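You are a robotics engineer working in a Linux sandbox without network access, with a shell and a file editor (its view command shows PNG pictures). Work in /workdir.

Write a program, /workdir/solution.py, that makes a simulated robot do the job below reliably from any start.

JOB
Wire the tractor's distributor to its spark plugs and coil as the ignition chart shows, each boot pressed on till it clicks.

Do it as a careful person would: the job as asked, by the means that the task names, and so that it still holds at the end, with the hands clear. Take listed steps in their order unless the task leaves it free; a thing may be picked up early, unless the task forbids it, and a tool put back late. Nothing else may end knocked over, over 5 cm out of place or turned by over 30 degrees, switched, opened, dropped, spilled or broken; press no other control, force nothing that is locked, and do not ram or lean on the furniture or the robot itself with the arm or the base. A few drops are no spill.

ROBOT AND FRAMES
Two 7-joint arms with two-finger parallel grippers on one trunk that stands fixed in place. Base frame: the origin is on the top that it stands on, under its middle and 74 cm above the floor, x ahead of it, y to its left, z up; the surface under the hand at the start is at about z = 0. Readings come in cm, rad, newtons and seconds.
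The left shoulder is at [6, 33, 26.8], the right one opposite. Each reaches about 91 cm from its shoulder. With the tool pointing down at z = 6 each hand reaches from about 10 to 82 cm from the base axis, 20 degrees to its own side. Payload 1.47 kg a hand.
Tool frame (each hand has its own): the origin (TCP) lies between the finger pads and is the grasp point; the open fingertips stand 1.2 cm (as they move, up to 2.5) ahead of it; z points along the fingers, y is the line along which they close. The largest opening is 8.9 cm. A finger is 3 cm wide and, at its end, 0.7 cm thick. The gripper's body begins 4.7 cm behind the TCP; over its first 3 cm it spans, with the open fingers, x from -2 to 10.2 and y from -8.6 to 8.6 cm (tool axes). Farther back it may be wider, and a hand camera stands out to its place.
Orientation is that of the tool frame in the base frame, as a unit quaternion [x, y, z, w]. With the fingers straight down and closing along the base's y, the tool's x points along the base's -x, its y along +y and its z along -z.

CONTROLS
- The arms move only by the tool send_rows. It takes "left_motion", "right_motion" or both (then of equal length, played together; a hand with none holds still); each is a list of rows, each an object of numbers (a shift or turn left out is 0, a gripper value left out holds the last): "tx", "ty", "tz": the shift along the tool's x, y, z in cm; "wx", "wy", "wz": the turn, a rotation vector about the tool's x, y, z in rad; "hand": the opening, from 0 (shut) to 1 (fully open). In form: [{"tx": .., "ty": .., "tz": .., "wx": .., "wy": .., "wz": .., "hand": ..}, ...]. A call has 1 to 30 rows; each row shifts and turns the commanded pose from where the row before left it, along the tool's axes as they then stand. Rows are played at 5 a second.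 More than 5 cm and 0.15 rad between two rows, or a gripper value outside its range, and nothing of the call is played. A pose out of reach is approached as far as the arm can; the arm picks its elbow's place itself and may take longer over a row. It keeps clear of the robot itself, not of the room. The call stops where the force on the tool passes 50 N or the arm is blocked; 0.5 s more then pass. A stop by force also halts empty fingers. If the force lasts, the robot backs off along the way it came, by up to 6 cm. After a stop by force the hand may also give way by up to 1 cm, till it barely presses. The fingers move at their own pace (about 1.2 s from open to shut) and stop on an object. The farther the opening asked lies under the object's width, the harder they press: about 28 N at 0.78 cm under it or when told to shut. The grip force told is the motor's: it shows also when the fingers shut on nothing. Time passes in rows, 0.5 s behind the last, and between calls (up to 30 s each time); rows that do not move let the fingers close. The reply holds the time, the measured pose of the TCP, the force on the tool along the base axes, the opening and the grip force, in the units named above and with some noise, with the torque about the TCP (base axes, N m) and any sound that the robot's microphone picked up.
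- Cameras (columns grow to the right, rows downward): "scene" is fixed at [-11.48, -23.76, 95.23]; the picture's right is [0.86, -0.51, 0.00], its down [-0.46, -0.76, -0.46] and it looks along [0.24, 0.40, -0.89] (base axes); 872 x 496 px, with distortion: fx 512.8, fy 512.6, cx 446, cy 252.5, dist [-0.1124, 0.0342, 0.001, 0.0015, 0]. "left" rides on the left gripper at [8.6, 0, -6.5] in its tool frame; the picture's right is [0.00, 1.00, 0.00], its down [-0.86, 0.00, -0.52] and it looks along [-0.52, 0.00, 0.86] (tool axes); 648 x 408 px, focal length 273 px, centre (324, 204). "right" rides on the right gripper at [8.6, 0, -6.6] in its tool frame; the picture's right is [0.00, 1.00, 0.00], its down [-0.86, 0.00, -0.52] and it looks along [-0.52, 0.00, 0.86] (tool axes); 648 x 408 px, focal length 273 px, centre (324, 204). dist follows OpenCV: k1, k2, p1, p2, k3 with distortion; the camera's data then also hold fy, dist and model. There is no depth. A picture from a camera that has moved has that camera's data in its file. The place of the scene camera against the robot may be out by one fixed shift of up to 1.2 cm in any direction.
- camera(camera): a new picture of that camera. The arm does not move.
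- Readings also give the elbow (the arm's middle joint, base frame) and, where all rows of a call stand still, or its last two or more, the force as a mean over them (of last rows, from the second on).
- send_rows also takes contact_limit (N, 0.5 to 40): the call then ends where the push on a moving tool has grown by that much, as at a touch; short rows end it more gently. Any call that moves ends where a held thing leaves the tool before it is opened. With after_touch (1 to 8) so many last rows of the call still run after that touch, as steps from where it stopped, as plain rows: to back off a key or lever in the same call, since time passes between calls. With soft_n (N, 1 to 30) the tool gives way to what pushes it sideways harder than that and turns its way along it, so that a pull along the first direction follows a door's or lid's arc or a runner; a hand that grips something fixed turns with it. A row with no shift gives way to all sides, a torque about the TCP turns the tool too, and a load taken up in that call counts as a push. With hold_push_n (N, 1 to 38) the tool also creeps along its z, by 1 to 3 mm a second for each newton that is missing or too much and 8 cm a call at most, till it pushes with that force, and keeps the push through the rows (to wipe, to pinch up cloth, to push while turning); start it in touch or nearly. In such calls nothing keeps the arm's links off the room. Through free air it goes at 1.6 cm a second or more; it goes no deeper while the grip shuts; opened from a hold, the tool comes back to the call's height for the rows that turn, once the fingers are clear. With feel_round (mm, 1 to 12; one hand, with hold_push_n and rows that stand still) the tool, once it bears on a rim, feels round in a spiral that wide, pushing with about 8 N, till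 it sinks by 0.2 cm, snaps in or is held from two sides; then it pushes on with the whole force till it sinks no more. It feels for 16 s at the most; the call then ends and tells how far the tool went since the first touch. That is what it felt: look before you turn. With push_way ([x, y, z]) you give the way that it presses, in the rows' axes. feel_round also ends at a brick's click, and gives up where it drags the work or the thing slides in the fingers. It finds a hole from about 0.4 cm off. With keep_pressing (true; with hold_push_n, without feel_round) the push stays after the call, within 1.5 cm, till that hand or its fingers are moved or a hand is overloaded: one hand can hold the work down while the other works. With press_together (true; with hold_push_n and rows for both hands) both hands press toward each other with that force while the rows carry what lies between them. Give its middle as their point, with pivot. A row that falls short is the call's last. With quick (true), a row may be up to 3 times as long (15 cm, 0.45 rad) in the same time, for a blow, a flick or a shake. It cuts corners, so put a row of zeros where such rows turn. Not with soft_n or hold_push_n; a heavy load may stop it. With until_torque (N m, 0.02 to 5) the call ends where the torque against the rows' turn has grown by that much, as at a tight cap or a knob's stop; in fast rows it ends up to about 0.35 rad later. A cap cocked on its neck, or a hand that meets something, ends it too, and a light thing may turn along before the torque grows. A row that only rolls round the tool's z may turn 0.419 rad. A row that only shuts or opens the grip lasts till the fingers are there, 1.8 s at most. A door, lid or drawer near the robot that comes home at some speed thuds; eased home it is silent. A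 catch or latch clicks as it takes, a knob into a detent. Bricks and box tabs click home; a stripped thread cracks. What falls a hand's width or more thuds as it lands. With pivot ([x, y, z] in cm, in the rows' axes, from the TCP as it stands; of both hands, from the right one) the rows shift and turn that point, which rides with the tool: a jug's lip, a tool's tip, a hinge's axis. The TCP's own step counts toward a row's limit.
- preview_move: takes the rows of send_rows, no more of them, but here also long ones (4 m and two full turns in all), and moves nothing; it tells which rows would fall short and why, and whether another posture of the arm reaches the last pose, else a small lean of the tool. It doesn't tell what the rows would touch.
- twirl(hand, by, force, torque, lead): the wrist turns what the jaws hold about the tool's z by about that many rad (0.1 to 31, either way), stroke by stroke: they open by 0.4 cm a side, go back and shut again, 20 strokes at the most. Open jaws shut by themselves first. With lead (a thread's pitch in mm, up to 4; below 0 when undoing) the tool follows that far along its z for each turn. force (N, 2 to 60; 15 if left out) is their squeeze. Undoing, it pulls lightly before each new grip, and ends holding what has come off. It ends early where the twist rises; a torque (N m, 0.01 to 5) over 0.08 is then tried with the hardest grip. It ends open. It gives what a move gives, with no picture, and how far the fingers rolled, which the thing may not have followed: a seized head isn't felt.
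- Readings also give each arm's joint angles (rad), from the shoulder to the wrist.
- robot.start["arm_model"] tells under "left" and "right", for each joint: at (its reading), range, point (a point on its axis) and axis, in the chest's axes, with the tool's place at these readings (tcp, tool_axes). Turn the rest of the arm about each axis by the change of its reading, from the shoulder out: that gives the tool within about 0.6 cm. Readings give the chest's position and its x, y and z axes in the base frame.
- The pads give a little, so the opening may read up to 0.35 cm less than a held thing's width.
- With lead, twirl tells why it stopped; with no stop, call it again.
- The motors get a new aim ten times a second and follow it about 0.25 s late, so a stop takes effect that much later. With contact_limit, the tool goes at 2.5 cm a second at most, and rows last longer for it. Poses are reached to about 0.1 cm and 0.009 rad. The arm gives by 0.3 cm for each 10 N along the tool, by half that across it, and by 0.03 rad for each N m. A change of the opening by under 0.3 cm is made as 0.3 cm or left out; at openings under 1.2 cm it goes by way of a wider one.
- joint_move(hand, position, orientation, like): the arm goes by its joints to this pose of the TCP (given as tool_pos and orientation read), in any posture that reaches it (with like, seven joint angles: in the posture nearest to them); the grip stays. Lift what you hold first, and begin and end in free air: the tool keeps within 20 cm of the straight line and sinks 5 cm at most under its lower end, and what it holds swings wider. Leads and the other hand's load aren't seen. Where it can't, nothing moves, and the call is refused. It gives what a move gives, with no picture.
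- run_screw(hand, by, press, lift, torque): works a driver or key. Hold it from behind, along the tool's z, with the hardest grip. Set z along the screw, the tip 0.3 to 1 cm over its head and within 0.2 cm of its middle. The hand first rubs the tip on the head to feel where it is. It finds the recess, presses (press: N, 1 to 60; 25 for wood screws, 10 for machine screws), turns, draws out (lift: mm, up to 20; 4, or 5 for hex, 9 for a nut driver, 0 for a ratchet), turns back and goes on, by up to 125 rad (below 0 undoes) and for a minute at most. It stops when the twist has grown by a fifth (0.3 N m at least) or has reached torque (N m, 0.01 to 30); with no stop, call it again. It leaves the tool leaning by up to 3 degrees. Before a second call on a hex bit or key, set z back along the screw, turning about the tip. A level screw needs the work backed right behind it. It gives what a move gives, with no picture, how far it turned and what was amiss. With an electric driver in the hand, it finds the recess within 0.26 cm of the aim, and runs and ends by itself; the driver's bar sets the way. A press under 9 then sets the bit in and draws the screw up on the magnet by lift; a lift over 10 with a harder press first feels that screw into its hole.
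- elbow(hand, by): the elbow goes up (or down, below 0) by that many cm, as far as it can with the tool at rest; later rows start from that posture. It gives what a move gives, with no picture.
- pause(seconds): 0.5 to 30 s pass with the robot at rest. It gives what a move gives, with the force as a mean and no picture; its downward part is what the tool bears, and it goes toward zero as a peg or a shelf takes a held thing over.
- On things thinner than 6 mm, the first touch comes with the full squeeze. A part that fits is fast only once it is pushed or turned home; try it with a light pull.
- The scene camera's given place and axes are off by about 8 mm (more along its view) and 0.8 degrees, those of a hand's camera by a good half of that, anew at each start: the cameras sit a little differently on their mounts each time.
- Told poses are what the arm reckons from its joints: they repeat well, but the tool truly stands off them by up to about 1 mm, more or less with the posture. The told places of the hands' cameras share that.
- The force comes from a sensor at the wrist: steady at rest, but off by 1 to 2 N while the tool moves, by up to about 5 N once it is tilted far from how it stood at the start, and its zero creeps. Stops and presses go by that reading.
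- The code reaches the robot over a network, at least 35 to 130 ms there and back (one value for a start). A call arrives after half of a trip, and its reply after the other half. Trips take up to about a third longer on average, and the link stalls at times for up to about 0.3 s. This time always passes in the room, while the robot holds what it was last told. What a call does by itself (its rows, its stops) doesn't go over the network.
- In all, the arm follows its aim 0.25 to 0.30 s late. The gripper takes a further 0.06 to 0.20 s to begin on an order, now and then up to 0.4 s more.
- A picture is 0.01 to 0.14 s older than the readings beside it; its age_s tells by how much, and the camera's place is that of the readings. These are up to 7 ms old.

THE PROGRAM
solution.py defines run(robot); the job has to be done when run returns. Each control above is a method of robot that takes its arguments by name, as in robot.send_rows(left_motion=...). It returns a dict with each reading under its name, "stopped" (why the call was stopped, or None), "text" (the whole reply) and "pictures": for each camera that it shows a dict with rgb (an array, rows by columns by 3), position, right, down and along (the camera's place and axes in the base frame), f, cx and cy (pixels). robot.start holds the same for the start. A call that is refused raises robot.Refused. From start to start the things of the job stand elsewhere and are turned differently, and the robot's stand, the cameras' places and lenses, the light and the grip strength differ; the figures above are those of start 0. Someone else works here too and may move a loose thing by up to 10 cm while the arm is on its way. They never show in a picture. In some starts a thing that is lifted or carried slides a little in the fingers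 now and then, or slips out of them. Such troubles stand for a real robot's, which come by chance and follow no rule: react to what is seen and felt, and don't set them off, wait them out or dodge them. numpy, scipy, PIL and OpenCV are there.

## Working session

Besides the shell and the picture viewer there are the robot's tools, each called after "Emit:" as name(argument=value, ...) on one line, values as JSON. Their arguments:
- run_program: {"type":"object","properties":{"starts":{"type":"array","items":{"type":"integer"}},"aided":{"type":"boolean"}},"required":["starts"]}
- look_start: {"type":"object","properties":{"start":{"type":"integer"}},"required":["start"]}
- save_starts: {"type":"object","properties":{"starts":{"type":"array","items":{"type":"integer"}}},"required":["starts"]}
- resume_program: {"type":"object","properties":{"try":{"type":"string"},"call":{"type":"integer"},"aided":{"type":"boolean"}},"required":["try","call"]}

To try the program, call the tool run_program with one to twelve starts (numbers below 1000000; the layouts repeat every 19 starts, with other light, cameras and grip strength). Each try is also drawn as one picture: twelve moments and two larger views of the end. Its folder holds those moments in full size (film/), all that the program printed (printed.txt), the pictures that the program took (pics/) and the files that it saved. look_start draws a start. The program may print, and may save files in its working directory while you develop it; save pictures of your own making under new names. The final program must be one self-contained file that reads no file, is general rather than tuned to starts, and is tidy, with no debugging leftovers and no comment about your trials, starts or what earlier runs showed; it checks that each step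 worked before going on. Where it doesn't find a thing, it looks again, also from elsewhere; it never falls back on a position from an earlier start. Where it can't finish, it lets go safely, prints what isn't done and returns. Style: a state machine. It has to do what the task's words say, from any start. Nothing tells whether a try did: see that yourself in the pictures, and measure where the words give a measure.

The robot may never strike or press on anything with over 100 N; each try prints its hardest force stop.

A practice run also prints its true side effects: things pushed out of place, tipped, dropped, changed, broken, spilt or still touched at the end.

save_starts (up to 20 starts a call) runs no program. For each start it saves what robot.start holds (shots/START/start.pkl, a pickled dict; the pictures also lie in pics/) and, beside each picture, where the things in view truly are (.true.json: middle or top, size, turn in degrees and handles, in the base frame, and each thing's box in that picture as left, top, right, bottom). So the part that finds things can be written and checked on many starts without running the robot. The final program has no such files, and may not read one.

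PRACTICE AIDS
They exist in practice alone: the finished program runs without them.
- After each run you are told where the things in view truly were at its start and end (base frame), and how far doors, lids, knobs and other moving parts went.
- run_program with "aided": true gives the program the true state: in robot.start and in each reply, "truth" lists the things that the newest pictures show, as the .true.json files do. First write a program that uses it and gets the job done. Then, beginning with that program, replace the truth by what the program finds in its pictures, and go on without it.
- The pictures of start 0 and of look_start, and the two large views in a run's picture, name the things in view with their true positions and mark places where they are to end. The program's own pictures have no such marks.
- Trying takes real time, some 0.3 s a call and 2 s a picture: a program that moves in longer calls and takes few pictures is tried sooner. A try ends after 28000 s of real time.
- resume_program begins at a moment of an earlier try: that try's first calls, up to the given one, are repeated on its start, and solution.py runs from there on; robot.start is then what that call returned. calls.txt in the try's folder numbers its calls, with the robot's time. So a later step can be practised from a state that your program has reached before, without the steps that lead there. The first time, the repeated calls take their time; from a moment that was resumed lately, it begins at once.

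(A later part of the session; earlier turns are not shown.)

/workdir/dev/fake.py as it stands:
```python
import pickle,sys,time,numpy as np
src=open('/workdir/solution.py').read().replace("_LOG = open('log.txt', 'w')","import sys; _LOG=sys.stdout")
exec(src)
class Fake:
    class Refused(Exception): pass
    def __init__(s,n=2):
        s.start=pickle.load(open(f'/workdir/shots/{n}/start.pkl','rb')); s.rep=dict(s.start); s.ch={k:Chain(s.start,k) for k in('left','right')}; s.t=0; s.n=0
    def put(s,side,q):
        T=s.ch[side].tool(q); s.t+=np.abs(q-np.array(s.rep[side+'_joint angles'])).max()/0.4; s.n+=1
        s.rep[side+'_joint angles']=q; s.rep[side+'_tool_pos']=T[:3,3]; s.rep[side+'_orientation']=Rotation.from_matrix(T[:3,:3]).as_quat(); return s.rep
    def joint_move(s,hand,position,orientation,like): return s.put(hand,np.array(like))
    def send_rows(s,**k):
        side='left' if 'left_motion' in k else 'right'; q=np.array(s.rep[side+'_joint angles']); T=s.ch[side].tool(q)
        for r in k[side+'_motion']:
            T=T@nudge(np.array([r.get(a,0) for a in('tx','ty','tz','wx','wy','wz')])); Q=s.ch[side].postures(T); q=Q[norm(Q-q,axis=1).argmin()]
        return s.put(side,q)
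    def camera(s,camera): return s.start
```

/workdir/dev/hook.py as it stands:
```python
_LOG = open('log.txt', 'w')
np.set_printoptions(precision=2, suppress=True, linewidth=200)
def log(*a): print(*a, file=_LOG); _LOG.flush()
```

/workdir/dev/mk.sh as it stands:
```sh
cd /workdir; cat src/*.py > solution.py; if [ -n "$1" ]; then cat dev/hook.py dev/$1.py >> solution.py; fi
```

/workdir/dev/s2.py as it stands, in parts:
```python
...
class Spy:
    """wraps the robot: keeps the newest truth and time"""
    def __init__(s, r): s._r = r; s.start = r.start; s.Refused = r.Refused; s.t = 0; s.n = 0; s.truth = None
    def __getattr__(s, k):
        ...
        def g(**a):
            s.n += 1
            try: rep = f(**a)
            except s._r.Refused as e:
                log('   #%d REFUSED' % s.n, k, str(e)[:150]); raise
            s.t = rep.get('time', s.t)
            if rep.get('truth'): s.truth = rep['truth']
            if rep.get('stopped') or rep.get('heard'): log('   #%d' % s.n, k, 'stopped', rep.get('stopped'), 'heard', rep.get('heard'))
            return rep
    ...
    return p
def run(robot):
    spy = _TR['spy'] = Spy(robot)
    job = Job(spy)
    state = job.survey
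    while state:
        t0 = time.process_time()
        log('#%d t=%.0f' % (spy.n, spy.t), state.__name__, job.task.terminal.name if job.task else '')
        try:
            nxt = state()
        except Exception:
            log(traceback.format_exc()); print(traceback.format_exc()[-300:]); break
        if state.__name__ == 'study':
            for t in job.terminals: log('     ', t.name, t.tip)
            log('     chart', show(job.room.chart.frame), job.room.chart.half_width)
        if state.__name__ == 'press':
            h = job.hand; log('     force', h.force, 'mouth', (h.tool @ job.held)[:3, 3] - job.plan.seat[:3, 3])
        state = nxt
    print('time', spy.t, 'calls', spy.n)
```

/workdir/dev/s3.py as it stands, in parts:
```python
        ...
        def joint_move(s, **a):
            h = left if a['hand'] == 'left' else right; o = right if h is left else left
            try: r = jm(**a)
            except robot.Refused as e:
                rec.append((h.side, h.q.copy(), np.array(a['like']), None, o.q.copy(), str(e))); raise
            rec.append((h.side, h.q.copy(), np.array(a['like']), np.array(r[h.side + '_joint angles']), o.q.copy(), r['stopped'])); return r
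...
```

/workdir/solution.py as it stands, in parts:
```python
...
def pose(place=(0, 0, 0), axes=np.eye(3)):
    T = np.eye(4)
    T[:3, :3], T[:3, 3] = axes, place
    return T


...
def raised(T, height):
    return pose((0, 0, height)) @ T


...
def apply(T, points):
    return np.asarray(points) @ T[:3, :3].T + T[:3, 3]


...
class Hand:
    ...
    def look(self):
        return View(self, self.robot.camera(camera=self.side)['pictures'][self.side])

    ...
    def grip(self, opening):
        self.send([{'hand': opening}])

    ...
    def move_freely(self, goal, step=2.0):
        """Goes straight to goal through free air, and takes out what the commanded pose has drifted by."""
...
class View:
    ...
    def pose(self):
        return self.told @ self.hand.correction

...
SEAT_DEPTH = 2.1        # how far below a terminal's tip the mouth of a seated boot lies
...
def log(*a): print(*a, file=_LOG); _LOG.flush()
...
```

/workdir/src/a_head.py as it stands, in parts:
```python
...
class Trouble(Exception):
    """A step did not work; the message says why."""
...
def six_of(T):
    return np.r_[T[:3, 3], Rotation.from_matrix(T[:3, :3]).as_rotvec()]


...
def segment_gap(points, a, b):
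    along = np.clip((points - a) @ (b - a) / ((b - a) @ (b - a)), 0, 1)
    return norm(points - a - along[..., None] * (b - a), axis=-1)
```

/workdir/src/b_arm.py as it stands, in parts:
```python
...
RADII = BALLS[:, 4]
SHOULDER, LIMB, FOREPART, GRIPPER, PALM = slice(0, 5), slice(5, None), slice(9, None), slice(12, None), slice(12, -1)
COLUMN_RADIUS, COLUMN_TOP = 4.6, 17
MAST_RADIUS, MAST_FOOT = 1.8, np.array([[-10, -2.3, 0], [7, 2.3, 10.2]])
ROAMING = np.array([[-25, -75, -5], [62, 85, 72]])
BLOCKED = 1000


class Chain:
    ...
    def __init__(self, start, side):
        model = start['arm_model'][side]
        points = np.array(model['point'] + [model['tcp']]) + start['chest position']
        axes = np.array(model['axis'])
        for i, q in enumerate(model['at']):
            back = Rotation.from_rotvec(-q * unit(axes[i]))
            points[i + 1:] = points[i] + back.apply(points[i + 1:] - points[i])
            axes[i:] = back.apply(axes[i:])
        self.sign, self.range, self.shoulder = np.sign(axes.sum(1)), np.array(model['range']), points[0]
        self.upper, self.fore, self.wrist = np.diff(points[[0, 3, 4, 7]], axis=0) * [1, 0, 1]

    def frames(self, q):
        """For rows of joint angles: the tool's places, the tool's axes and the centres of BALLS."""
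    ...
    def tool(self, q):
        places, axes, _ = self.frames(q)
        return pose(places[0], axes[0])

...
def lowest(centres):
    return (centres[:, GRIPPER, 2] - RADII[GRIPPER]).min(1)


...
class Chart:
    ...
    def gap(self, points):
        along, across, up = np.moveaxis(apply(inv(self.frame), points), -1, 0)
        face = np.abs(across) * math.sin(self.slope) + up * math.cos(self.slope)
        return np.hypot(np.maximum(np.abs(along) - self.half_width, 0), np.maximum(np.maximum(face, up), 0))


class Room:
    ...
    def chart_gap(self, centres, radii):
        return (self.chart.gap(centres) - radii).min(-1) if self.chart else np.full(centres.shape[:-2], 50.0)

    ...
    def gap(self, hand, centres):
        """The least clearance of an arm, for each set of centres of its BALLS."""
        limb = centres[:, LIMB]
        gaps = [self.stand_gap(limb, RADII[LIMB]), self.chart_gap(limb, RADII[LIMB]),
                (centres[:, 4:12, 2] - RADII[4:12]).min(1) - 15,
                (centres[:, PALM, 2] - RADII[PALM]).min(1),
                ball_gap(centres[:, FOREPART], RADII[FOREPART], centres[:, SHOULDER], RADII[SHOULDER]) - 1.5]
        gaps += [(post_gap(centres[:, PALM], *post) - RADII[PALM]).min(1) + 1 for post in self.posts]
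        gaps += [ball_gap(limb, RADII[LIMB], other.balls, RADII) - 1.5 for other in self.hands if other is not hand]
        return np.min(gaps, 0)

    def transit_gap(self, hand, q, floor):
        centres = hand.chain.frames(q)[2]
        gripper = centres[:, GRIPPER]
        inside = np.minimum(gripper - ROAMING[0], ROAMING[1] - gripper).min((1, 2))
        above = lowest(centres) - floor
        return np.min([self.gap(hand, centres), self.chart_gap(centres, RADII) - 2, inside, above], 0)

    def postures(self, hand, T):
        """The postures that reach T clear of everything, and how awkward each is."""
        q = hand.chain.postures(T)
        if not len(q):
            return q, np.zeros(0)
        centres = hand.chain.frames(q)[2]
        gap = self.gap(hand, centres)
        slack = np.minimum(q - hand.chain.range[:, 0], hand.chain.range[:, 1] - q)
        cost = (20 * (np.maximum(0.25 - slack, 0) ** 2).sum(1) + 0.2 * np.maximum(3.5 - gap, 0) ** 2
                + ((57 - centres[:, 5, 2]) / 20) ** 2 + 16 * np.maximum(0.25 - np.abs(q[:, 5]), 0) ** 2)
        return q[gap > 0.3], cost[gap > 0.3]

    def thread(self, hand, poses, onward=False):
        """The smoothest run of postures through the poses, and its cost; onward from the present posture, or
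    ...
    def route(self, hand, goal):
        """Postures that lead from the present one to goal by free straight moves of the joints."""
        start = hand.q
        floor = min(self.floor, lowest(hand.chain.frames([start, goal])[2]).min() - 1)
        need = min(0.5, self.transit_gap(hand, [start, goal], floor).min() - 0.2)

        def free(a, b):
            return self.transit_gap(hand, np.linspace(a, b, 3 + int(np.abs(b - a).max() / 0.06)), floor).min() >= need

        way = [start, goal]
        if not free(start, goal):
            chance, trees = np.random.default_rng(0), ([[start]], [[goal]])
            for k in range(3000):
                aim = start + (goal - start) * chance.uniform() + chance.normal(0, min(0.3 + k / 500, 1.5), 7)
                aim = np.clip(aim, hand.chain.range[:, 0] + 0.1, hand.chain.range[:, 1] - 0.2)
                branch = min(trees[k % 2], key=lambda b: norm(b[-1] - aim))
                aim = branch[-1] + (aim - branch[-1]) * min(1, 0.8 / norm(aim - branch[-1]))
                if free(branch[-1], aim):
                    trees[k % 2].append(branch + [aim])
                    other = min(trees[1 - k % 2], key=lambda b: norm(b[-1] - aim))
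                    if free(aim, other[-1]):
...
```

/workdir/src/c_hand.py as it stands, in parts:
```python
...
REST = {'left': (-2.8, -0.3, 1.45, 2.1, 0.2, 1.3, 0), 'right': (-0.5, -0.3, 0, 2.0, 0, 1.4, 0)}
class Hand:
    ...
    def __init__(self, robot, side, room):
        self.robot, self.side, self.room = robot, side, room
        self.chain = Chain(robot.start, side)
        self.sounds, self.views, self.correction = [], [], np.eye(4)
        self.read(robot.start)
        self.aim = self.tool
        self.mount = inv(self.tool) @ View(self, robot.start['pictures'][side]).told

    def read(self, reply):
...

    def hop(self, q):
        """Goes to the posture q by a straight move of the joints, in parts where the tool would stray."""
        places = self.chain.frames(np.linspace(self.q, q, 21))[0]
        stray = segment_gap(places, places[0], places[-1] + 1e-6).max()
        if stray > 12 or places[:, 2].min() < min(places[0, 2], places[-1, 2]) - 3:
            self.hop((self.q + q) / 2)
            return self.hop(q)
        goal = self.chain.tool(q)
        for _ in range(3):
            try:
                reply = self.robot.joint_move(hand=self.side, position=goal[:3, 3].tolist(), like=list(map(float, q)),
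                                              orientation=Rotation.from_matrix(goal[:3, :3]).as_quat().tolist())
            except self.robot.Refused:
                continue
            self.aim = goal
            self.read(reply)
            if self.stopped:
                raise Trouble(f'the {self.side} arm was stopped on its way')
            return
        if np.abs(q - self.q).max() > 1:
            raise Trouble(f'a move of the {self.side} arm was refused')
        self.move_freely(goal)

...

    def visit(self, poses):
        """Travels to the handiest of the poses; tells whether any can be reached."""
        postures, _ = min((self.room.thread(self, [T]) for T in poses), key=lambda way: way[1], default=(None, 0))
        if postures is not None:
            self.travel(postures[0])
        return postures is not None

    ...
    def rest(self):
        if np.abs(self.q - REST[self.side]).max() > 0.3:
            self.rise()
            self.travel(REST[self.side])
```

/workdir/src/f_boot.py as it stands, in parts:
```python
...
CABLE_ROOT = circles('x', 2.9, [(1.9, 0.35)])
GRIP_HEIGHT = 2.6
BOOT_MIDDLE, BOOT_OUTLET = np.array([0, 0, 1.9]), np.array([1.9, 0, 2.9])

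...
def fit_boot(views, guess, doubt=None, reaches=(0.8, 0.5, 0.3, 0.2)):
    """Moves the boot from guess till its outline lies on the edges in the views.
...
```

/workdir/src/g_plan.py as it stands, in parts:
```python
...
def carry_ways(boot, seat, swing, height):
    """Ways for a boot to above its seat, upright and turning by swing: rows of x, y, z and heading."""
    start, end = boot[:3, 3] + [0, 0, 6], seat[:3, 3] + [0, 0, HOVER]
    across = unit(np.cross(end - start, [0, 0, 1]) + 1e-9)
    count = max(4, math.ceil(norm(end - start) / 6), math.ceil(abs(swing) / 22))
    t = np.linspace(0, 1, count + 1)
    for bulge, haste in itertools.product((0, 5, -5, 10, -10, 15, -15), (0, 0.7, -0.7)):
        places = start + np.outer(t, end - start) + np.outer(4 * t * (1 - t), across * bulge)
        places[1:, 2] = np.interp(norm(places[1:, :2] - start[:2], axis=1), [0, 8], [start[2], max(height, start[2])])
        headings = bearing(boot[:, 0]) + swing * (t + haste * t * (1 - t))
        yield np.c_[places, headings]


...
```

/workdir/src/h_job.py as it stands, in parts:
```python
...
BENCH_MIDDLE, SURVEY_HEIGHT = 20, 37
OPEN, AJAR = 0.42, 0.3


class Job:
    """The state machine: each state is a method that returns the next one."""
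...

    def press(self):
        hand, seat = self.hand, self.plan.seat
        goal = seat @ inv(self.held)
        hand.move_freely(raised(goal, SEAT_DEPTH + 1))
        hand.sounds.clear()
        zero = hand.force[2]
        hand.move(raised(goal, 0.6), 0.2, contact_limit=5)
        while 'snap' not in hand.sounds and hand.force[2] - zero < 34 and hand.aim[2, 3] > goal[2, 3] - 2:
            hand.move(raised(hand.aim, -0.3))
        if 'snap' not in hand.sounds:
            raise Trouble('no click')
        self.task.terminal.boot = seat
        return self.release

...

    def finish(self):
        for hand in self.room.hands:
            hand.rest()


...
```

```bash
cd /workdir && python3 - <<'E'
p='src/b_arm.py'; s=open(p).read()
s=s.replace("MAST_RADIUS, MAST_FOOT = 1.8,","MAST_RADIUS, MAST_FOOT = 3.2,")
s=s.replace("""        self.sign, self.range, self.shoulder = np.sign(axes.sum(1)), np.array(model['range']), points[0]
""","""        self.sign, self.shoulder = np.sign(axes.sum(1)), points[0]
        self.range = np.clip(model['range'], *TIDY_RANGE[..., None])
""")
s=s.replace("""BLOCKED = 1000
""","""TIDY_RANGE = np.array([[-4, -1.55, -4, 0.6, -4, -1.5, -4], [4, 1.55, 4, 4, 4, 2.15, 4]])
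BLOCKED = 1000
""")
s=s.replace("RADII[SHOULDER]) - 1.5]","RADII[SHOULDER]) - 2.4]")
s=s.replace("other.balls, RADII) - 1.5 for","other.balls, RADII) - 4.5 for")
s=s.replace("""        return np.min([self.gap(hand, centres), self.chart_gap(centres, RADII) - 2, inside, above], 0)
""","""        gaps = np.min([self.gap(hand, centres), self.chart_gap(centres, RADII) - 2, inside, above], 0)
        return np.where(hand.shuns(q), np.minimum(gaps, 0), gaps)
""")
s=s.replace("""        return q[gap > 0.3], cost[gap > 0.3]
""","""        clear = (gap > 0.3) & ~hand.shuns(q)
        return q[clear], cost[clear]
""")
s=s.replace("""        need = min(0.5, self.transit_gap(hand, [start, goal], floor).min() - 0.2)
""","""        need = min(1, self.transit_gap(hand, np.array([start, goal]), floor).min() - 0.2)
""")
open(p,'w').write(s)

p='src/c_hand.py'; s=open(p).read()
a=s.index("    def hop(self, q):"); b=s.index("    def visit(self, poses):")
s=s[:a]+'''    def shuns(self, postures):
        """Which of the postures are like one that the robot would not go to."""
        return (np.abs(postures[:, None] - np.reshape(self.refused, (-1, 7))).max(2) < 0.12).any(1)

    def hop(self, q):
        """Moves the joints straight toward the posture q, only part of the way where the tool would stray or the
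        robot refuses the whole; tells whether the arm is still on that line."""
        while True:
            places = self.chain.frames(np.linspace(self.q, q, 21))[0]
            stray = segment_gap(places, places[0], places[-1] + 1e-6).max()
            if stray < 12 and places[:, 2].min() > min(places[0, 2], places[-1, 2]) - 3:
                goal = self.chain.tool(q)
                try:
                    reply = self.robot.joint_move(hand=self.side, position=goal[:3, 3].tolist(), like=q.tolist(),
                                                  orientation=Rotation.from_matrix(goal[:3, :3]).as_quat().tolist())
                    break
                except self.robot.Refused:
                    if np.abs(q - self.q).max() < 0.4:
                        self.refused.append(q)
                        return False
            q = (self.q + q) / 2
        self.aim = goal
        self.read(reply)
        if self.stopped:
            raise Trouble(f'the {self.side} arm was stopped on its way')
        return np.abs(q - self.q).max() < 0.15

    def at(self, q):
        miss = six_of(inv(self.chain.tool(q)) @ self.aim)
        return norm(miss[:3]) < 0.05 and norm(miss[3:]) < 0.01

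    def reach(self, q):
        """Hops to the posture q; tells whether the arm kept to the straight line of its joints."""
        while self.hop(q):
            if self.at(q):
                return True
        return False

    def travel(self, goal):
        """Takes the tool to where the posture goal has it, by a free way."""
        for _ in range(6):
            if all(self.reach(stop) for stop in self.room.route(self, goal)) or self.at(goal):
                return
            if self.shuns(goal[None])[0]:
                break
        raise Trouble(f'the {self.side} arm does not get through')

    def follow(self, postures):
        """Takes the tool along the way of the postures, in as few hops as keep close to them."""
        poses = [self.chain.tool(q) for q in postures]
        for _ in range(len(poses) + 6):
            places = self.chain.frames(postures)[0]
            for j in reversed(range(len(poses))):
                line = np.linspace(self.q, postures[j], 30)
                passed, _, centres = self.chain.frames(line)
                off_place = norm(passed[:, None] - places[:j + 1], axis=2).min(0).max()
                off_posture = np.abs(line[:, None] - postures[:j + 1]).max(2).min(0).max()
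                if off_place < 1.2 and off_posture < 0.15 and self.room.gap(self, centres).min() > 0.3:
                    break
            kept = self.reach(postures[j])
            j = j + 1 if self.at(postures[j]) else norm(places[:j + 1] - self.tool[:3, 3], axis=1).argmin()
            poses, postures = poses[j:], postures[j:]
            if not poses:
                return
            if not kept:
                postures = self.room.thread(self, poses, onward=True)[0]
                if postures is None:
                    break
        raise Trouble(f'the {self.side} arm cannot keep to its way')

'''+s[b:]
s=s.replace("self.sounds, self.views, self.correction = [], [], np.eye(4)","self.sounds, self.views, self.refused, self.correction = [], [], [], np.eye(4)")
s=s.replace("self.travel(REST[self.side])","self.travel(np.array(REST[self.side]))")
open(p,'w').write(s)
E
sh dev/mk.sh s0; time python3 /tmp/t9.py 3
```

```text
P4 away   tilt   0 outlet  -51 psi   -0.. -51 mid [19. -7. 16.] q [ 1.94 -0.11 -0.7   2.33 -0.09  0.89 -0.95] | look 0.5s plan 1.3s hops 4 7 7s
T4 toward tilt  15 outlet  -75 psi   -5.. 105 mid [20.  5. 19.] q [ 0.03  0.77  1.58  2.21 -0.95  0.88 -2.85] | look 0.5s plan 2.2s hops 8 8 13s
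P3 NONE
T3 toward tilt  25 outlet  -30 psi   82.. 150 mid [21. 27. 19.] q [ 0.75 -0.96  0.12  2.94  0.22  1.59  0.24] | look 0.4s plan 2.5s hops 3 6 10s
P2 away   tilt   0 outlet   65 psi   -0..  65 mid [25. 41. 16.] q [ 1.21 -0.52 -0.46  2.68  2.87 -0.96  2.1 ] | look 0.5s plan 0.7s hops 6 6 12s
T2 toward tilt  15 outlet  -45 psi   65.. 135 mid [19. 28. 19.] q [ 1.27 -0.99  0.15  2.94  0.27  1.42  0.48] | look 0.5s plan 2.7s hops 5 7 16s
P1 toward tilt  15 outlet   63 psi  180.. 243 mid [18. 45. 16.] q [-0.5  -1.12  0.14  2.98  0.28  1.5   0.58] | look 0.5s plan 1.6s hops 4 4 9s
T1 away   tilt  25 outlet  120 psi -130..-240 mid [23. 30. 19.] q [ 1.26 -0.98  0.11  2.94  0.2   1.6   0.22] | look 0.4s plan 4.5s hops 3 7 7s
CO toward tilt  15 outlet  -38 psi  180.. 142 mid [11. -3. 17.] q [ 1.37  0.1  -0.11  2.1  -2.81 -0.88 -1.42] | look 0.5s plan 0.8s hops 8 5 15s
TC NONE
P4 away   tilt   0 outlet  -51 psi   -0.. -51 mid [19. -7. 16.] q [ 1.94 -0.11 -0.7   2.33 -0.09  0.89 -0.95] | look 0.4s plan 1.1s hops 4 7 7s
T4 toward tilt  15 outlet  -60 psi   -5.. 120 mid [20.  5. 19.] q [ 0.08  1.25  1.72  2.14 -1.26  1.26 -2.99] | look 0.5s plan 1.1s hops 4 8 11s
P3 NONE
T3 toward tilt  25 outlet  -15 psi   82.. 165 mid [21. 27. 19.] q [ 0.62 -1.03  0.12  2.97  0.27  1.61  0.36] | look 0.4s plan 1.2s hops 3 6 5s
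P2 away   tilt   0 outlet   65 psi   -0..  65 mid [25. 41. 16.] q [ 1.21 -0.52 -0.46  2.68  2.87 -0.96  2.1 ] | look 0.5s plan 0.7s hops 6 6 11s
T2 toward tilt  15 outlet  -45 psi   65.. 135 mid [23. 24. 19.] q [ 1.24 -0.99  0.18  2.94  0.28  1.42  0.46] | look 0.5s plan 3.0s hops 5 6 16s
P1 toward tilt  15 outlet   63 psi  180.. 243 mid [18. 45. 16.] q [-0.5  -1.12  0.14  2.98  0.28  1.5   0.58] | look 0.5s plan 1.5s hops 4 4 9s
T1 away   tilt  25 outlet   45 psi -130..-315 mid [26. 32. 19.] q [ 1.65 -1.03  0.39  2.94  0.1   1.58 -0.58] | look 0.4s plan 1.1s hops 3 8 7s
CO toward tilt  15 outlet  -38 psi  180.. 142 mid [11. -3. 17.] q [ 1.37  0.1  -0.11  2.1  -2.81 -0.88 -1.42] | look 0.5s plan 0.8s hops 8 5 15s
TC NONE
P4 away   tilt   0 outlet  -51 psi   -0.. -51 mid [19. -7. 16.] q [ 1.94 -0.11 -0.7   2.33 -0.09  0.89 -0.95] | look 0.4s plan 1.1s hops 4 7 7s
T4 toward tilt  15 outlet  -75 psi   -5.. 105 mid [20.  5. 19.] q [ 0.03  0.8   1.59  2.2  -0.98  0.9  -2.84] | look 0.5s plan 1.5s hops 4 7 11s
P3 NONE
T3 toward tilt  25 outlet  -15 psi   82.. 165 mid [21. 27. 19.] q [ 0.62 -1.03  0.12  2.97  0.27  1.61  0.36] | look 0.5s plan 1.3s hops 3 6 5s
P2 away   tilt   0 outlet   65 psi   -0..  65 mid [25. 41. 16.] q [ 1.21 -0.52 -0.46  2.68  2.87 -0.96  2.1 ] | look 0.5s plan 0.8s hops 6 6 11s
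T2 toward tilt  15 outlet  -45 psi   65.. 135 mid [23. 24. 19.] q [ 1.24 -0.99  0.18  2.94  0.28  1.42  0.46] | look 0.5s plan 3.1s hops 5 6 16s
P1 toward tilt  15 outlet   63 psi  180.. 243 mid [18. 45. 16.] q [-0.5  -1.12  0.14  2.98  0.28  1.5   0.58] | look 0.5s plan 1.6s hops 4 4 9s
T1 away   tilt  25 outlet   45 psi -130..-315 mid [29. 29. 19.] q [ 1.67 -1.02  0.37  2.94  0.09  1.57 -0.57] | look 0.5s plan 0.9s hops 3 7 7s
CO toward tilt  15 outlet  -38 psi  180.. 142 mid [11. -3. 17.] q [ 1.37  0.1  -0.11  2.1  -2.81 -0.88 -1.42] | look 0.6s plan 0.8s hops 8 5 15s
TC NONE
real	2m13.509s
user	2m11.240s
sys	0m2.200s
```

```bash
cd /workdir && python3 - <<'E'
p='src/b_arm.py'; s=open(p).read()
s=s.replace("MAST_RADIUS, MAST_FOOT = 3.2,","MAST_RADIUS, MAST_FOOT = 2,")
s=s.replace("RADII[SHOULDER]) - 2.4]","RADII[SHOULDER]) - 1.7]")
s=s.replace("other.balls, RADII) - 4.5 for","other.balls, RADII) - 4 for")
s=s.replace("+ 0.2 * np.maximum(3.5 - gap, 0) ** 2","+ 0.2 * np.maximum(3.5 - gap, 0) ** 2 + 5 * np.maximum(1.3 - gap, 0) ** 2")
a=s.index("        start = hand.q\n        floor ="); b=s.index("        way = [start, goal]")
s=s[:a]+'''        start = hand.q
        ends = np.array([start, goal])
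        floor = min(self.floor, lowest(hand.chain.frames(ends)[2]).min() - 2)
        given = self.transit_gap(hand, ends, floor) - 0.3

        def free(a, b):
            line = np.linspace(a, b, 3 + int(np.abs(b - a).max() / 0.06))
            need = (given + 1.5 * np.abs(line[:, None] - ends).max(2)).min(1)
            return (self.transit_gap(hand, line, floor) >= np.minimum(need, 1.7)).all()

'''+s[b:]
open(p,'w').write(s)
p='src/g_plan.py'; s=open(p).read()
s=s.replace("(0, 5, -5, 10, -10, 15, -15)","(0, 5, -5, 10, -10, 15, -15, 20, -20)")
open(p,'w').write(s)
E
sh dev/mk.sh s0; time python3 /tmp/t9.py 2
```

```text
P4 away   tilt   0 outlet  -51 psi    0.. -51 mid [19. -7. 16.] q [ 1.94 -0.11 -0.7   2.33 -0.09  0.89 -0.95] | look 0.4s plan 0.8s hops 5 6 8s
T4 toward tilt  25 outlet  -60 psi   -5.. 120 mid [16.  2. 19.] q [ 1.86  0.47 -0.76  1.82 -2.24 -0.88 -1.46] | look 0.5s plan 3.0s hops 10 8 13s
P3 away   tilt   0 outlet   67 psi   -0..  67 mid [29. 39. 16.] q [-0.14 -0.37  0.82  2.49 -2.81 -0.93  1.61] | look 0.5s plan 1.4s hops 4 5 12s
T3 away   tilt  25 outlet   75 psi  -98..-285 mid [21. 34. 19.] q [ 1.24 -0.96  0.28  2.93  0.04  1.55 -0.48] | look 0.4s plan 3.4s hops 5 7 16s
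P2 away   tilt   0 outlet   65 psi   -0..  65 mid [25. 41. 16.] q [ 1.26 -0.54 -0.48  2.68  2.85 -0.96  2.14] | look 0.6s plan 0.8s hops 5 6 13s
T2 toward tilt  15 outlet  -45 psi   65.. 135 mid [19. 28. 19.] q [ 1.22 -1.    0.2   2.94  0.3   1.43  0.45] | look 0.5s plan 3.3s hops 5 7 16s
P1 away   tilt   0 outlet   63 psi    0..  63 mid [21. 47. 16.] q [ 0.31 -0.56 -0.22  2.74  3.   -0.96  1.3 ] | look 0.6s plan 1.7s hops 6 5 12s
T1 away   tilt  25 outlet  120 psi -130..-240 mid [23. 30. 19.] q [ 1.26 -0.98  0.11  2.94  0.2   1.6   0.22] | look 0.5s plan 5.2s hops 5 7 10s
CO toward tilt   0 outlet  -38 psi  180.. 142 mid [14. -5. 17.] q [-0.89 -0.29  2.23  1.97 -2.87 -1.01 -1.27] | look 0.5s plan 1.2s hops 7 5 14s
TC toward tilt  25 outlet  -90 psi  -37..  90 mid [20.  9. 19.] q [ 0.11  0.5   1.45  2.29 -1.01  0.53 -2.45] | look 0.4s plan 1.1s hops 7 6 11s
P4 away   tilt   0 outlet  -51 psi    0.. -51 mid [19. -7. 16.] q [ 1.94 -0.11 -0.7   2.33 -0.09  0.89 -0.95] | look 0.4s plan 0.9s hops 5 6 8s
T4 toward tilt  15 outlet  -60 psi   -5.. 120 mid [20.  5. 19.] q [ 0.08  1.25  1.72  2.14 -1.26  1.26 -2.99] | look 0.6s plan 1.2s hops 4 8 11s
P3 away   tilt   0 outlet   67 psi   -0..  67 mid [29. 39. 16.] q [-0.14 -0.37  0.82  2.49 -2.81 -0.93  1.61] | look 0.5s plan 1.5s hops 4 5 12s
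T3 away   tilt  25 outlet   75 psi  -98..-285 mid [28. 27. 19.] q [ 1.27 -0.96  0.26  2.93  0.02  1.55 -0.46] | look 0.6s plan 2.7s hops 5 6 14s
P2 away   tilt   0 outlet   65 psi   -0..  65 mid [25. 41. 16.] q [ 1.26 -0.54 -0.48  2.68  2.85 -0.96  2.14] | look 0.6s plan 0.9s hops 5 6 13s
T2 toward tilt  15 outlet  -45 psi   65.. 135 mid [23. 24. 19.] q [ 1.24 -0.99  0.18  2.94  0.28  1.42  0.46] | look 0.6s plan 3.5s hops 5 6 16s
P1 away   tilt   0 outlet   63 psi    0..  63 mid [21. 47. 16.] q [ 0.31 -0.56 -0.22  2.74  3.   -0.96  1.3 ] | look 0.6s plan 1.7s hops 6 5 12s
T1 away   tilt  25 outlet   45 psi -130..-315 mid [26. 32. 19.] q [ 1.76 -1.    0.28  2.95  0.04  1.57 -0.5 ] | look 0.5s plan 2.4s hops 5 8 10s
CO toward tilt   0 outlet  -38 psi  180.. 142 mid [14. -5. 17.] q [-0.89 -0.29  2.23  1.97 -2.87 -1.01 -1.27] | look 0.6s plan 1.3s hops 7 5 14s
TC toward tilt  25 outlet  -90 psi  -37..  90 mid [20.  9. 19.] q [ 0.11  0.5   1.45  2.29 -1.01  0.53 -2.45] | look 0.4s plan 1.1s hops 7 6 10s
real	0m50.959s
user	0m50.005s
sys	0m0.789s
```

```bash
cd /workdir && python3 - <<'E'
p='src/h_job.py'; s=open(p).read()
a=s.index("    def press(self):"); b=s.index("    def finish(self):")
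s=s[:a]+'''    def push(self, lowest_z, limit):
        """Pushes down in short steps, giving way sideways; tells whether the boot clicked."""
        hand = self.hand
        while 'snap' not in hand.sounds:
            load = hand.force - self.zero
            if load[2] > limit or hand.tool[2, 3] < lowest_z or hand.aim[2, 3] < lowest_z - 2:
                break
            hand.move(pose(np.r_[0.008 * load[:2], -0.25]) @ hand.aim)
        hand.move(raised(hand.aim, 0.03 * max(hand.force[2] - self.zero[2], 0)))
        return 'snap' in hand.sounds

    def press(self):
        hand, seat = self.hand, self.plan.seat
        goal = seat @ inv(self.held)
        hand.move_freely(raised(goal, SEAT_DEPTH + 1))
        hand.sounds.clear()
        self.zero = hand.force
        hand.move(raised(goal, 0.6), 0.2, contact_limit=5)
        if hand.tool[2, 3] > goal[2, 3] + 1.65:
            raise Trouble('on the rim')
        if self.push(goal[2, 3] - 0.5, 32):
            self.task.terminal.boot = seat
        return self.release

    def release(self):
        hand = self.hand
        hand.grip(AJAR)
        self.held = None
        hand.move(raised(hand.aim, 4), 1.5)
        self.boot, shares = fit_boot([hand.look()], self.plan.seat, reaches=(0.5, 0.3, 0.2))
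        log('     seated', shares, self.boot[:3, 3] - self.plan.seat[:3, 3], np.degrees(six_of(inv(self.plan.seat) @ self.boot)[3:]))
        return self.choose if self.task.done else self.tamp

    def tamp(self):
        """Presses the boot home from above with the shut fingers."""
        hand, seat = self.hand, self.plan.seat
        goal = pose(apply(seat, (0, 0, BOOT_HEIGHT)), (seat @ self.plan.grip)[:3, :3]) @ pose((0, 0, -FINGERTIP_AHEAD))
        hand.move_freely(raised(goal, 3))
        hand.grip(0.0)
        self.zero = hand.force
        hand.move(goal, 0.2, contact_limit=5)
        clicked = self.push(goal[2, 3] - 0.6, 40)
        hand.move(raised(goal, 3))
        hand.grip(AJAR)
        if not clicked:
            raise Trouble('no click')
        self.task.terminal.boot = seat
        return self.choose

'''+s[b:]
s=s.replace("OPEN, AJAR = 0.42, 0.3","OPEN, AJAR = 0.42, 0.3\nFINGERTIP_AHEAD = 2.4")
open(p,'w').write(s)
p='src/f_boot.py'; s=open(p).read()
s=s.replace("GRIP_HEIGHT = 2.6\n","BOOT_HEIGHT, GRIP_HEIGHT = 3.7, 2.6\n")
open(p,'w').write(s)
p='dev/s2.py'; s=open(p).read()
s=s.replace("""log('   #%d REFUSED' % s.n, k, str(e)[:150]); raise""","""s.n -= 1; log('   #%d REFUSED' % s.n, k, np.array(s.rep[a['hand'] + '_joint angles']) if 'hand' in a else '', np.array(a.get('like', 0)), np.array(a.get('position', 0))); raise""")
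s=s.replace("""            s.t = rep.get('time', s.t)
""","""            s.t = rep.get('time', s.t); s.rep = rep
            if k == 'joint_move' and np.abs(np.array(rep[a['hand'] + '_joint angles']) - a['like']).max() > 0.15: log('   #%d DEVIATED' % s.n, np.array(a['like']), np.array(rep[a['hand'] + '_joint angles']))
""")
s=s.replace("s.n = 0; s.truth = None","s.n = 0; s.truth = None; s.rep = r.start")
s=s.replace("log('   #%d' % s.n, k, 'stopped', rep.get('stopped'), 'heard', rep.get('heard'))","log('   #%d' % s.n, k, (rep.get('stopped') or '')[:90] if 'as much as was asked' not in str(rep.get('stopped')) else 'touch', 'heard', rep.get('heard'))")
s=s.replace("def run(robot):","""_push = Job.push
def push(self, *a):
    h = self.hand; mv = h.move; tr = []
    def move(*x, **k):
        r = mv(*x, **k); tr.append((h.tool[2, 3] - a[0], *(h.force - self.zero))); return r
    h.move = move
    tr.append((h.tool[2, 3] - a[0], *(h.force - self.zero)))
    try: r = _push(self, *a)
    finally: h.move = mv
    log('     push', r, ' '.join('%.2f:%.0f,%.0f,%.0f' % t for t in tr), 'w %.2f' % h.width)
    return r
Job.push = push
def run(robot):""")
s=s.replace("""        if state.__name__ == 'press':
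            h = job.hand; log('     force', h.force, 'mouth', (h.tool @ job.held)[:3, 3] - job.plan.seat[:3, 3])
""","")
open(p,'w').write(s)
E
sh dev/mk.sh s2; python3 -c "import ast;ast.parse(open('solution.py').read())"
```

```text
(no output)
```

Emit:
run_program(starts=[43,40,45,46,21,50], aided=true)

```text
start 43: the program ran to its end; ended at 80 s after 56 calls; force stops 0; side effects: none; picture: runs/027_start43/film.png
truly, at the start (base frame, cm): orange ignition lead middle [17.5, 59.0, 1.5]; orange lead boot middle [2.0, 59.0, 2.7], turned 0.0 degrees; orange lead boot middle [33.0, 59.0, 2.7], turned 180.0 degrees; orange ignition lead middle [17.5, 53.0, 1.5]; orange lead boot middle [2.0, 53.0, 2.7], turned 0.0 degrees; orange lead boot middle [33.0, 53.0, 2.7], turned 180.0 degrees; orange ignition lead middle [17.5, 47.0, 1.5]; orange lead boot middle [2.0, 47.0, 2.7], turned 0.0 degrees; orange lead boot middle [33.0, 47.0, 2.7], turned 180.0 degrees; orange ignition lead middle [17.5, -10.0, 1.5]; orange lead boot middle [2.0, -10.0, 2.7], turned 0.0 degrees; orange lead boot middle [33.0, -10.0, 2.7], turned -180.0 degrees; blue ignition lead middle [17.5, -16.0, 1.5]; blue lead boot middle [2.0, -16.0, 2.7], turned 0.0 degrees; blue lead boot middle [33.0, -16.0, 2.7], turned -180.0 degrees; ignition chart middle [39.9, 16.2, 13.3], turned -93.0 degrees
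truly, at the end (base frame, cm): orange ignition lead middle [17.5, 59.0, 1.5]; orange lead boot middle [2.0, 59.0, 2.7], turned 0.0 degrees; orange ignition lead middle [17.5, 53.0, 1.5]; orange lead boot middle [2.0, 53.0, 2.7], turned 0.0 degrees; orange lead boot middle [33.0, 53.0, 2.7], turned 180.0 degrees; orange ignition lead middle [17.5, 47.0, 1.5]; orange lead boot middle [2.0, 47.0, 2.7], turned 0.0 degrees; orange lead boot middle [33.0, 47.0, 2.7], turned 180.0 degrees; orange ignition lead middle [17.5, -10.0, 1.5]; orange lead boot middle [2.0, -10.0, 2.7], turned 0.0 degrees; orange lead boot middle [33.0, -10.0, 2.7], turned -180.0 degrees; blue ignition lead middle [17.5, -16.0, 1.5]; blue lead boot middle [2.0, -16.0, 2.7], turned 0.0 degrees; blue lead boot middle [33.0, -16.0, 2.7], turned -180.0 degrees; ignition chart middle [39.9, 16.2, 13.3], turned -93.0 degrees
f.visit(poses):
       ~~~~~~~~~~^^^^^^^
  File "solution.py", line 440, in visit
    self.travel(postures[0])
    ~~~~~~~~~~~^^^^^^^^^^^^^
  File "solution.py", line 411, in travel
    raise Trouble(f'the {self.side} arm does not get through')
<run_path>.Trouble: the right arm does not get through

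time 80.2 calls 54

start 40: the program ran to its end; ended at 81 s after 58 calls; force stops 0; side effects: none; picture: runs/027_start40/film.png
truly, at the start (base frame, cm): orange ignition lead middle [17.5, 59.0, 1.5]; orange lead boot middle [2.0, 59.0, 2.7], turned 0.0 degrees; orange lead boot middle [33.0, 59.0, 2.7], turned 180.0 degrees; orange ignition lead middle [17.5, 53.0, 1.5]; orange lead boot middle [2.0, 53.0, 2.7], turned 0.0 degrees; orange lead boot middle [33.0, 53.0, 2.7], turned 180.0 degrees; orange ignition lead middle [17.5, 47.0, 1.5]; orange lead boot middle [2.0, 47.0, 2.7], turned 0.0 degrees; orange lead boot middle [33.0, 47.0, 2.7], turned 180.0 degrees; orange ignition lead middle [17.5, -10.0, 1.5]; orange lead boot middle [2.0, -10.0, 2.7], turned 0.0 degrees; orange lead boot middle [33.0, -10.0, 2.7], turned -180.0 degrees; blue ignition lead middle [17.5, -16.0, 1.5]; blue lead boot middle [2.0, -16.0, 2.7], turned 0.0 degrees; blue lead boot middle [33.0, -16.0, 2.7], turned -180.0 degrees; ignition chart middle [52.4, 18.1, 13.3], turned -86.0 degrees
truly, at the end (base frame, cm): orange ignition lead middle [17.5, 59.0, 1.5]; orange lead boot middle [2.0, 59.0, 2.7], turned 0.0 degrees; orange lead boot middle [33.0, 59.0, 2.7], turned 180.0 degrees; orange ignition lead middle [17.5, 53.0, 1.5]; orange lead boot middle [2.0, 53.0, 2.7], turned 0.0 degrees; orange lead boot middle [33.0, 53.0, 2.7], turned 180.0 degrees; orange ignition lead middle [17.5, 47.0, 1.5]; orange lead boot middle [2.0, 47.0, 2.7], turned 0.0 degrees; orange lead boot middle [33.0, 47.0, 2.7], turned 180.0 degrees; orange ignition lead middle [17.5, -10.0, 1.5]; orange lead boot middle [2.0, -10.0, 2.7], turned 0.0 degrees; orange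 lead boot middle [33.0, -10.0, 2.7], turned -180.0 degrees; blue ignition lead middle [17.5, -16.0, 1.5]; blue lead boot middle [2.0, -16.0, 2.7], turned 0.0 degrees; blue lead boot middle [33.0, -16.0, 2.7], turned -180.0 degrees
   s.n -= 1; log('   #%d REFUSED' % s.n, k, np.array(s.rep[a['hand'] + '_joint angles']) if 'hand' in a else '', np.array(a.get('like', 0)), np.array(a.get('position', 0))); raise
                                                      ~~~~~^^^^^^^^^^^^^^^^^^^^^^^^^^^^^
KeyError: 'right_joint angles'

time 80.4 calls 57

start 45: the program ran to its end; ended at 504 s after 437 calls; force stops 0; side effects: ht lead is still touched; picture: runs/027_start45/film.png
truly, at the start (base frame, cm): orange ignition lead middle [17.5, 59.0, 1.5]; orange lead boot middle [2.0, 59.0, 2.7], turned 0.0 degrees; orange lead boot middle [33.0, 59.0, 2.7], turned 180.0 degrees; orange ignition lead middle [17.5, 53.0, 1.5]; orange lead boot middle [2.0, 53.0, 2.7], turned 0.0 degrees; orange lead boot middle [33.0, 53.0, 2.7], turned 180.0 degrees; orange ignition lead middle [17.5, 47.0, 1.5]; orange lead boot middle [2.0, 47.0, 2.7], turned 0.0 degrees; orange lead boot middle [33.0, 47.0, 2.7], turned 180.0 degrees; orange ignition lead middle [17.5, -10.0, 1.5]; orange lead boot middle [33.0, -10.0, 2.7], turned -180.0 degrees; blue ignition lead middle [17.5, -16.0, 1.5]; blue lead boot middle [2.0, -16.0, 2.7], turned 0.0 degrees; blue lead boot middle [33.0, -16.0, 2.7], turned -180.0 degrees; ignition chart middle [50.9, 32.2, 13.3], turned -88.0 degrees
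truly, at the end (base frame, cm): orange ignition lead middle [18.7, 29.6, 12.1]; orange lead boot middle [20.4, 33.9, 10.0], turned 64.0 degrees; orange lead boot middle [4.7, 23.0, 9.7], turned 49.0 degrees; orange ignition lead middle [16.0, 23.5, 10.6]; orange lead boot middle [20.4, 24.9, 9.9], turned 67.0 degrees; orange lead boot middle [4.7, 17.2, 9.7], turned -32.0 degrees; orange ignition lead middle [17.8, 26.4, 9.8]; orange lead boot middle [20.3, 16.0, 9.9], turned 74.0 degrees; orange lead boot middle [9.6, 23.1, 9.7], turned 80.0 degrees; orange ignition lead middle [22.5, 9.7, 9.5]; orange lead boot middle [20.5, 6.1, 9.9], turned -51.0 degrees; orange lead boot middle [9.9, 16.9, 9.7], turned -58.0 degrees; blue ignition lead middle [15.0, 8.7, 11.9]; blue lead boot middle [9.4, 2.7, 11.1], turned -34.0 degrees; blue lead boot middle [7.0, 19.5, 9.7], turned -92.0 degrees
time 503.8 calls 430

start 46: the program ran to its end; ended at 352 s after 279 calls; force stops 0; side effects: ht lead b is still touched; picture: runs/027_start46/film.png
truly, at the start (base frame, cm): orange ignition lead middle [17.5, 59.0, 1.5]; orange lead boot middle [2.0, 59.0, 2.7], turned 0.0 degrees; orange lead boot middle [33.0, 59.0, 2.7], turned 180.0 degrees; orange ignition lead middle [17.5, 53.0, 1.5]; orange lead boot middle [2.0, 53.0, 2.7], turned 0.0 degrees; orange lead boot middle [33.0, 53.0, 2.7], turned 180.0 degrees; orange ignition lead middle [17.5, 47.0, 1.5]; orange lead boot middle [2.0, 47.0, 2.7], turned 0.0 degrees; orange lead boot middle [33.0, 47.0, 2.7], turned 180.0 degrees; orange ignition lead middle [17.5, -10.0, 1.5]; orange lead boot middle [2.0, -10.0, 2.7], turned 0.0 degrees; orange lead boot middle [33.0, -10.0, 2.7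], turned -180.0 degrees; blue ignition lead middle [17.5, -16.0, 1.5]; blue lead boot middle [2.0, -16.0, 2.7], turned 0.0 degrees; blue lead boot middle [33.0, -16.0, 2.7], turned -180.0 degrees; ignition chart middle [49.2, 10.0, 13.3], turned -97.0 degrees
truly, at the end (base frame, cm): orange ignition lead middle [17.5, 59.1, 1.5]; orange lead boot middle [2.0, 59.0, 2.7], turned 0.0 degrees; orange ignition lead middle [15.6, 23.3, 11.3]; orange lead boot middle [20.4, 24.9, 9.9], turned 65.0 degrees; orange lead boot middle [4.8, 17.0, 11.2], turned -54.0 degrees; orange ignition lead middle [18.4, 26.2, 9.2]; orange lead boot middle [20.4, 16.0, 9.9], turned 67.0 degrees; orange lead boot middle [9.8, 23.1, 9.7], turned 71.0 degrees; orange ignition lead middle [22.4, 9.7, 9.4]; orange lead boot middle [20.5, 6.1, 9.9], turned -53.0 degrees; orange lead boot middle [9.9, 17.0, 9.7], turned -58.0 degrees; blue ignition lead middle [17.5, -16.0, 1.5]; blue lead boot middle [2.0, -16.0, 2.7], turned 0.0 degrees; blue lead boot middle [33.0, -16.0, 2.7], turned -179.0 degrees; ignition chart middle [49.2, 10.0, 13.3], turned -97.0 degrees
Traceback (most recent call last):
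  File "solution.py", line 1271, in run
    nxt = state()
  File "solution.py", line 1161, in press
    raise Trouble('on the rim')
<run_path>.Trouble: on the rim

time 351.6 calls 279

start 21: the program ran to its end; ended at 74 s after 55 calls; force stops 0; side effects: none; picture: runs/027_start21/film.png
truly, at the start (base frame, cm): orange ignition lead middle [17.5, 59.0, 1.5]; orange lead boot middle [2.0, 59.0, 2.7], turned 0.0 degrees; orange lead boot middle [33.0, 59.0, 2.7], turned 180.0 degrees; orange ignition lead middle [17.5, 53.0, 1.5]; orange lead boot middle [2.0, 53.0, 2.7], turned 0.0 degrees; orange lead boot middle [33.0, 53.0, 2.7], turned 180.0 degrees; orange ignition lead middle [17.5, 47.0, 1.5]; orange lead boot middle [2.0, 47.0, 2.7], turned 0.0 degrees; orange lead boot middle [33.0, 47.0, 2.7], turned 180.0 degrees; orange ignition lead middle [17.5, -10.0, 1.5]; orange lead boot middle [2.0, -10.0, 2.7], turned 0.0 degrees; orange lead boot middle [33.0, -10.0, 2.7], turned -180.0 degrees; blue ignition lead middle [17.5, -16.0, 1.5]; blue lead boot middle [2.0, -16.0, 2.7], turned 0.0 degrees; blue lead boot middle [33.0, -16.0, 2.7], turned -180.0 degrees; ignition chart middle [52.4, 18.1, 13.3], turned -86.0 degrees
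truly, at the end (base frame, cm): orange ignition lead middle [17.5, 59.0, 1.5]; orange lead boot middle [2.0, 59.0, 2.7], turned 0.0 degrees; orange lead boot middle [33.0, 59.0, 2.7], turned 180.0 degrees; orange ignition lead middle [17.5, 53.0, 1.5]; orange lead boot middle [2.0, 53.0, 2.7], turned 0.0 degrees; orange lead boot middle [33.0, 53.0, 2.7], turned 180.0 degrees; orange ignition lead middle [17.5, 47.0, 1.5]; orange lead boot middle [2.0, 47.0, 2.7], turned 0.0 degrees; orange ignition lead middle [17.5, -10.0, 1.5]; orange lead boot middle [2.0, -10.0, 2.7], turned 0.0 degrees; orange lead boot middle [33.0, -10.0, 2.7], turned -180.0 degrees; blue ignition lead middle [17.5, -16.0, 1.5]; blue lead boot middle [2.0, -16.0, 2.7], turned 0.0 degrees; blue lead boot middle [33.0, -16.0, 2.7], turned -180.0 degrees
f.visit(poses):
       ~~~~~~~~~~^^^^^^^
  File "solution.py", line 440, in visit
    self.travel(postures[0])
    ~~~~~~~~~~~^^^^^^^^^^^^^
  File "solution.py", line 411, in travel
    raise Trouble(f'the {self.side} arm does not get through')
<run_path>.Trouble: the right arm does not get through

time 73.4 calls 53

start 50: the program ran to its end; ended at 235 s after 191 calls; force stops 0; side effects: ht lead b is still touched; ht lead is still touched; picture: runs/027_start50/film.png
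truly, at the start (base frame, cm): orange ignition lead middle [17.5, 59.0, 1.5]; orange lead boot middle [2.0, 59.0, 2.7], turned 0.0 degrees; orange lead boot middle [33.0, 59.0, 2.7], turned 180.0 degrees; orange ignition lead middle [17.5, 53.0, 1.5]; orange lead boot middle [2.0, 53.0, 2.7], turned 0.0 degrees; orange lead boot middle [33.0, 53.0, 2.7], turned 180.0 degrees; orange ignition lead middle [17.5, 47.0, 1.5]; orange lead boot middle [2.0, 47.0, 2.7], turned 0.0 degrees; orange lead boot middle [33.0, 47.0, 2.7], turned 180.0 degrees; orange ignition lead middle [17.5, -10.0, 1.5]; orange lead boot middle [2.0, -10.0, 2.7], turned 0.0 degrees; orange lead boot middle [33.0, -10.0, 2.7], turned -180.0 degrees; blue ignition lead middle [17.5, -16.0, 1.5]; blue lead boot middle [2.0, -16.0, 2.7], turned 0.0 degrees; blue lead boot middle [33.0, -16.0, 2.7], turned -180.0 degrees; ignition chart middle [42.3, 20.2, 13.3], turned -93.0 degrees
truly, at the end (base frame, cm): orange ignition lead middle [17.5, 59.0, 1.5]; orange lead boot middle [2.0, 59.0, 2.7], turned 0.0 degrees; orange lead boot middle [33.0, 59.0, 2.7], turned 180.0 degrees; orange ignition lead middle [17.6, 53.1, 1.5]; orange lead boot middle [2.0, 53.0, 2.7], turned 0.0 degrees; orange lead boot middle [33.0, 53.0, 2.7], turned 179.0 degrees; orange ignition lead middle [18.0, 26.3, 10.0]; orange lead boot middle [20.4, 16.0, 9.9], turned 68.0 degrees; orange lead boot middle [9.8, 23.0, 11.7], turned 80.0 degrees; orange ignition lead middle [22.4, 9.8, 8.9]; orange lead boot middle [20.5, 6.1, 9.9], turned -51.0 degrees; orange lead boot middle [9.9, 17.0, 9.7], turned -57.0 degrees; blue ignition lead middle [17.5, -16.1, 1.5]; blue lead boot middle [2.0, -16.0, 2.7], turned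 0.0 degrees; blue lead boot middle [33.0, -16.0, 2.7], turned -179.0 degrees; ignition chart middle [42.3, 20.2, 13.3], turned -93.0 degrees
Traceback (most recent call last):
  File "solution.py", line 1271, in run
    nxt = state()
  File "solution.py", line 1161, in press
    raise Trouble('on the rim')
<run_path>.Trouble: on the rim

time 234.8 calls 191
```

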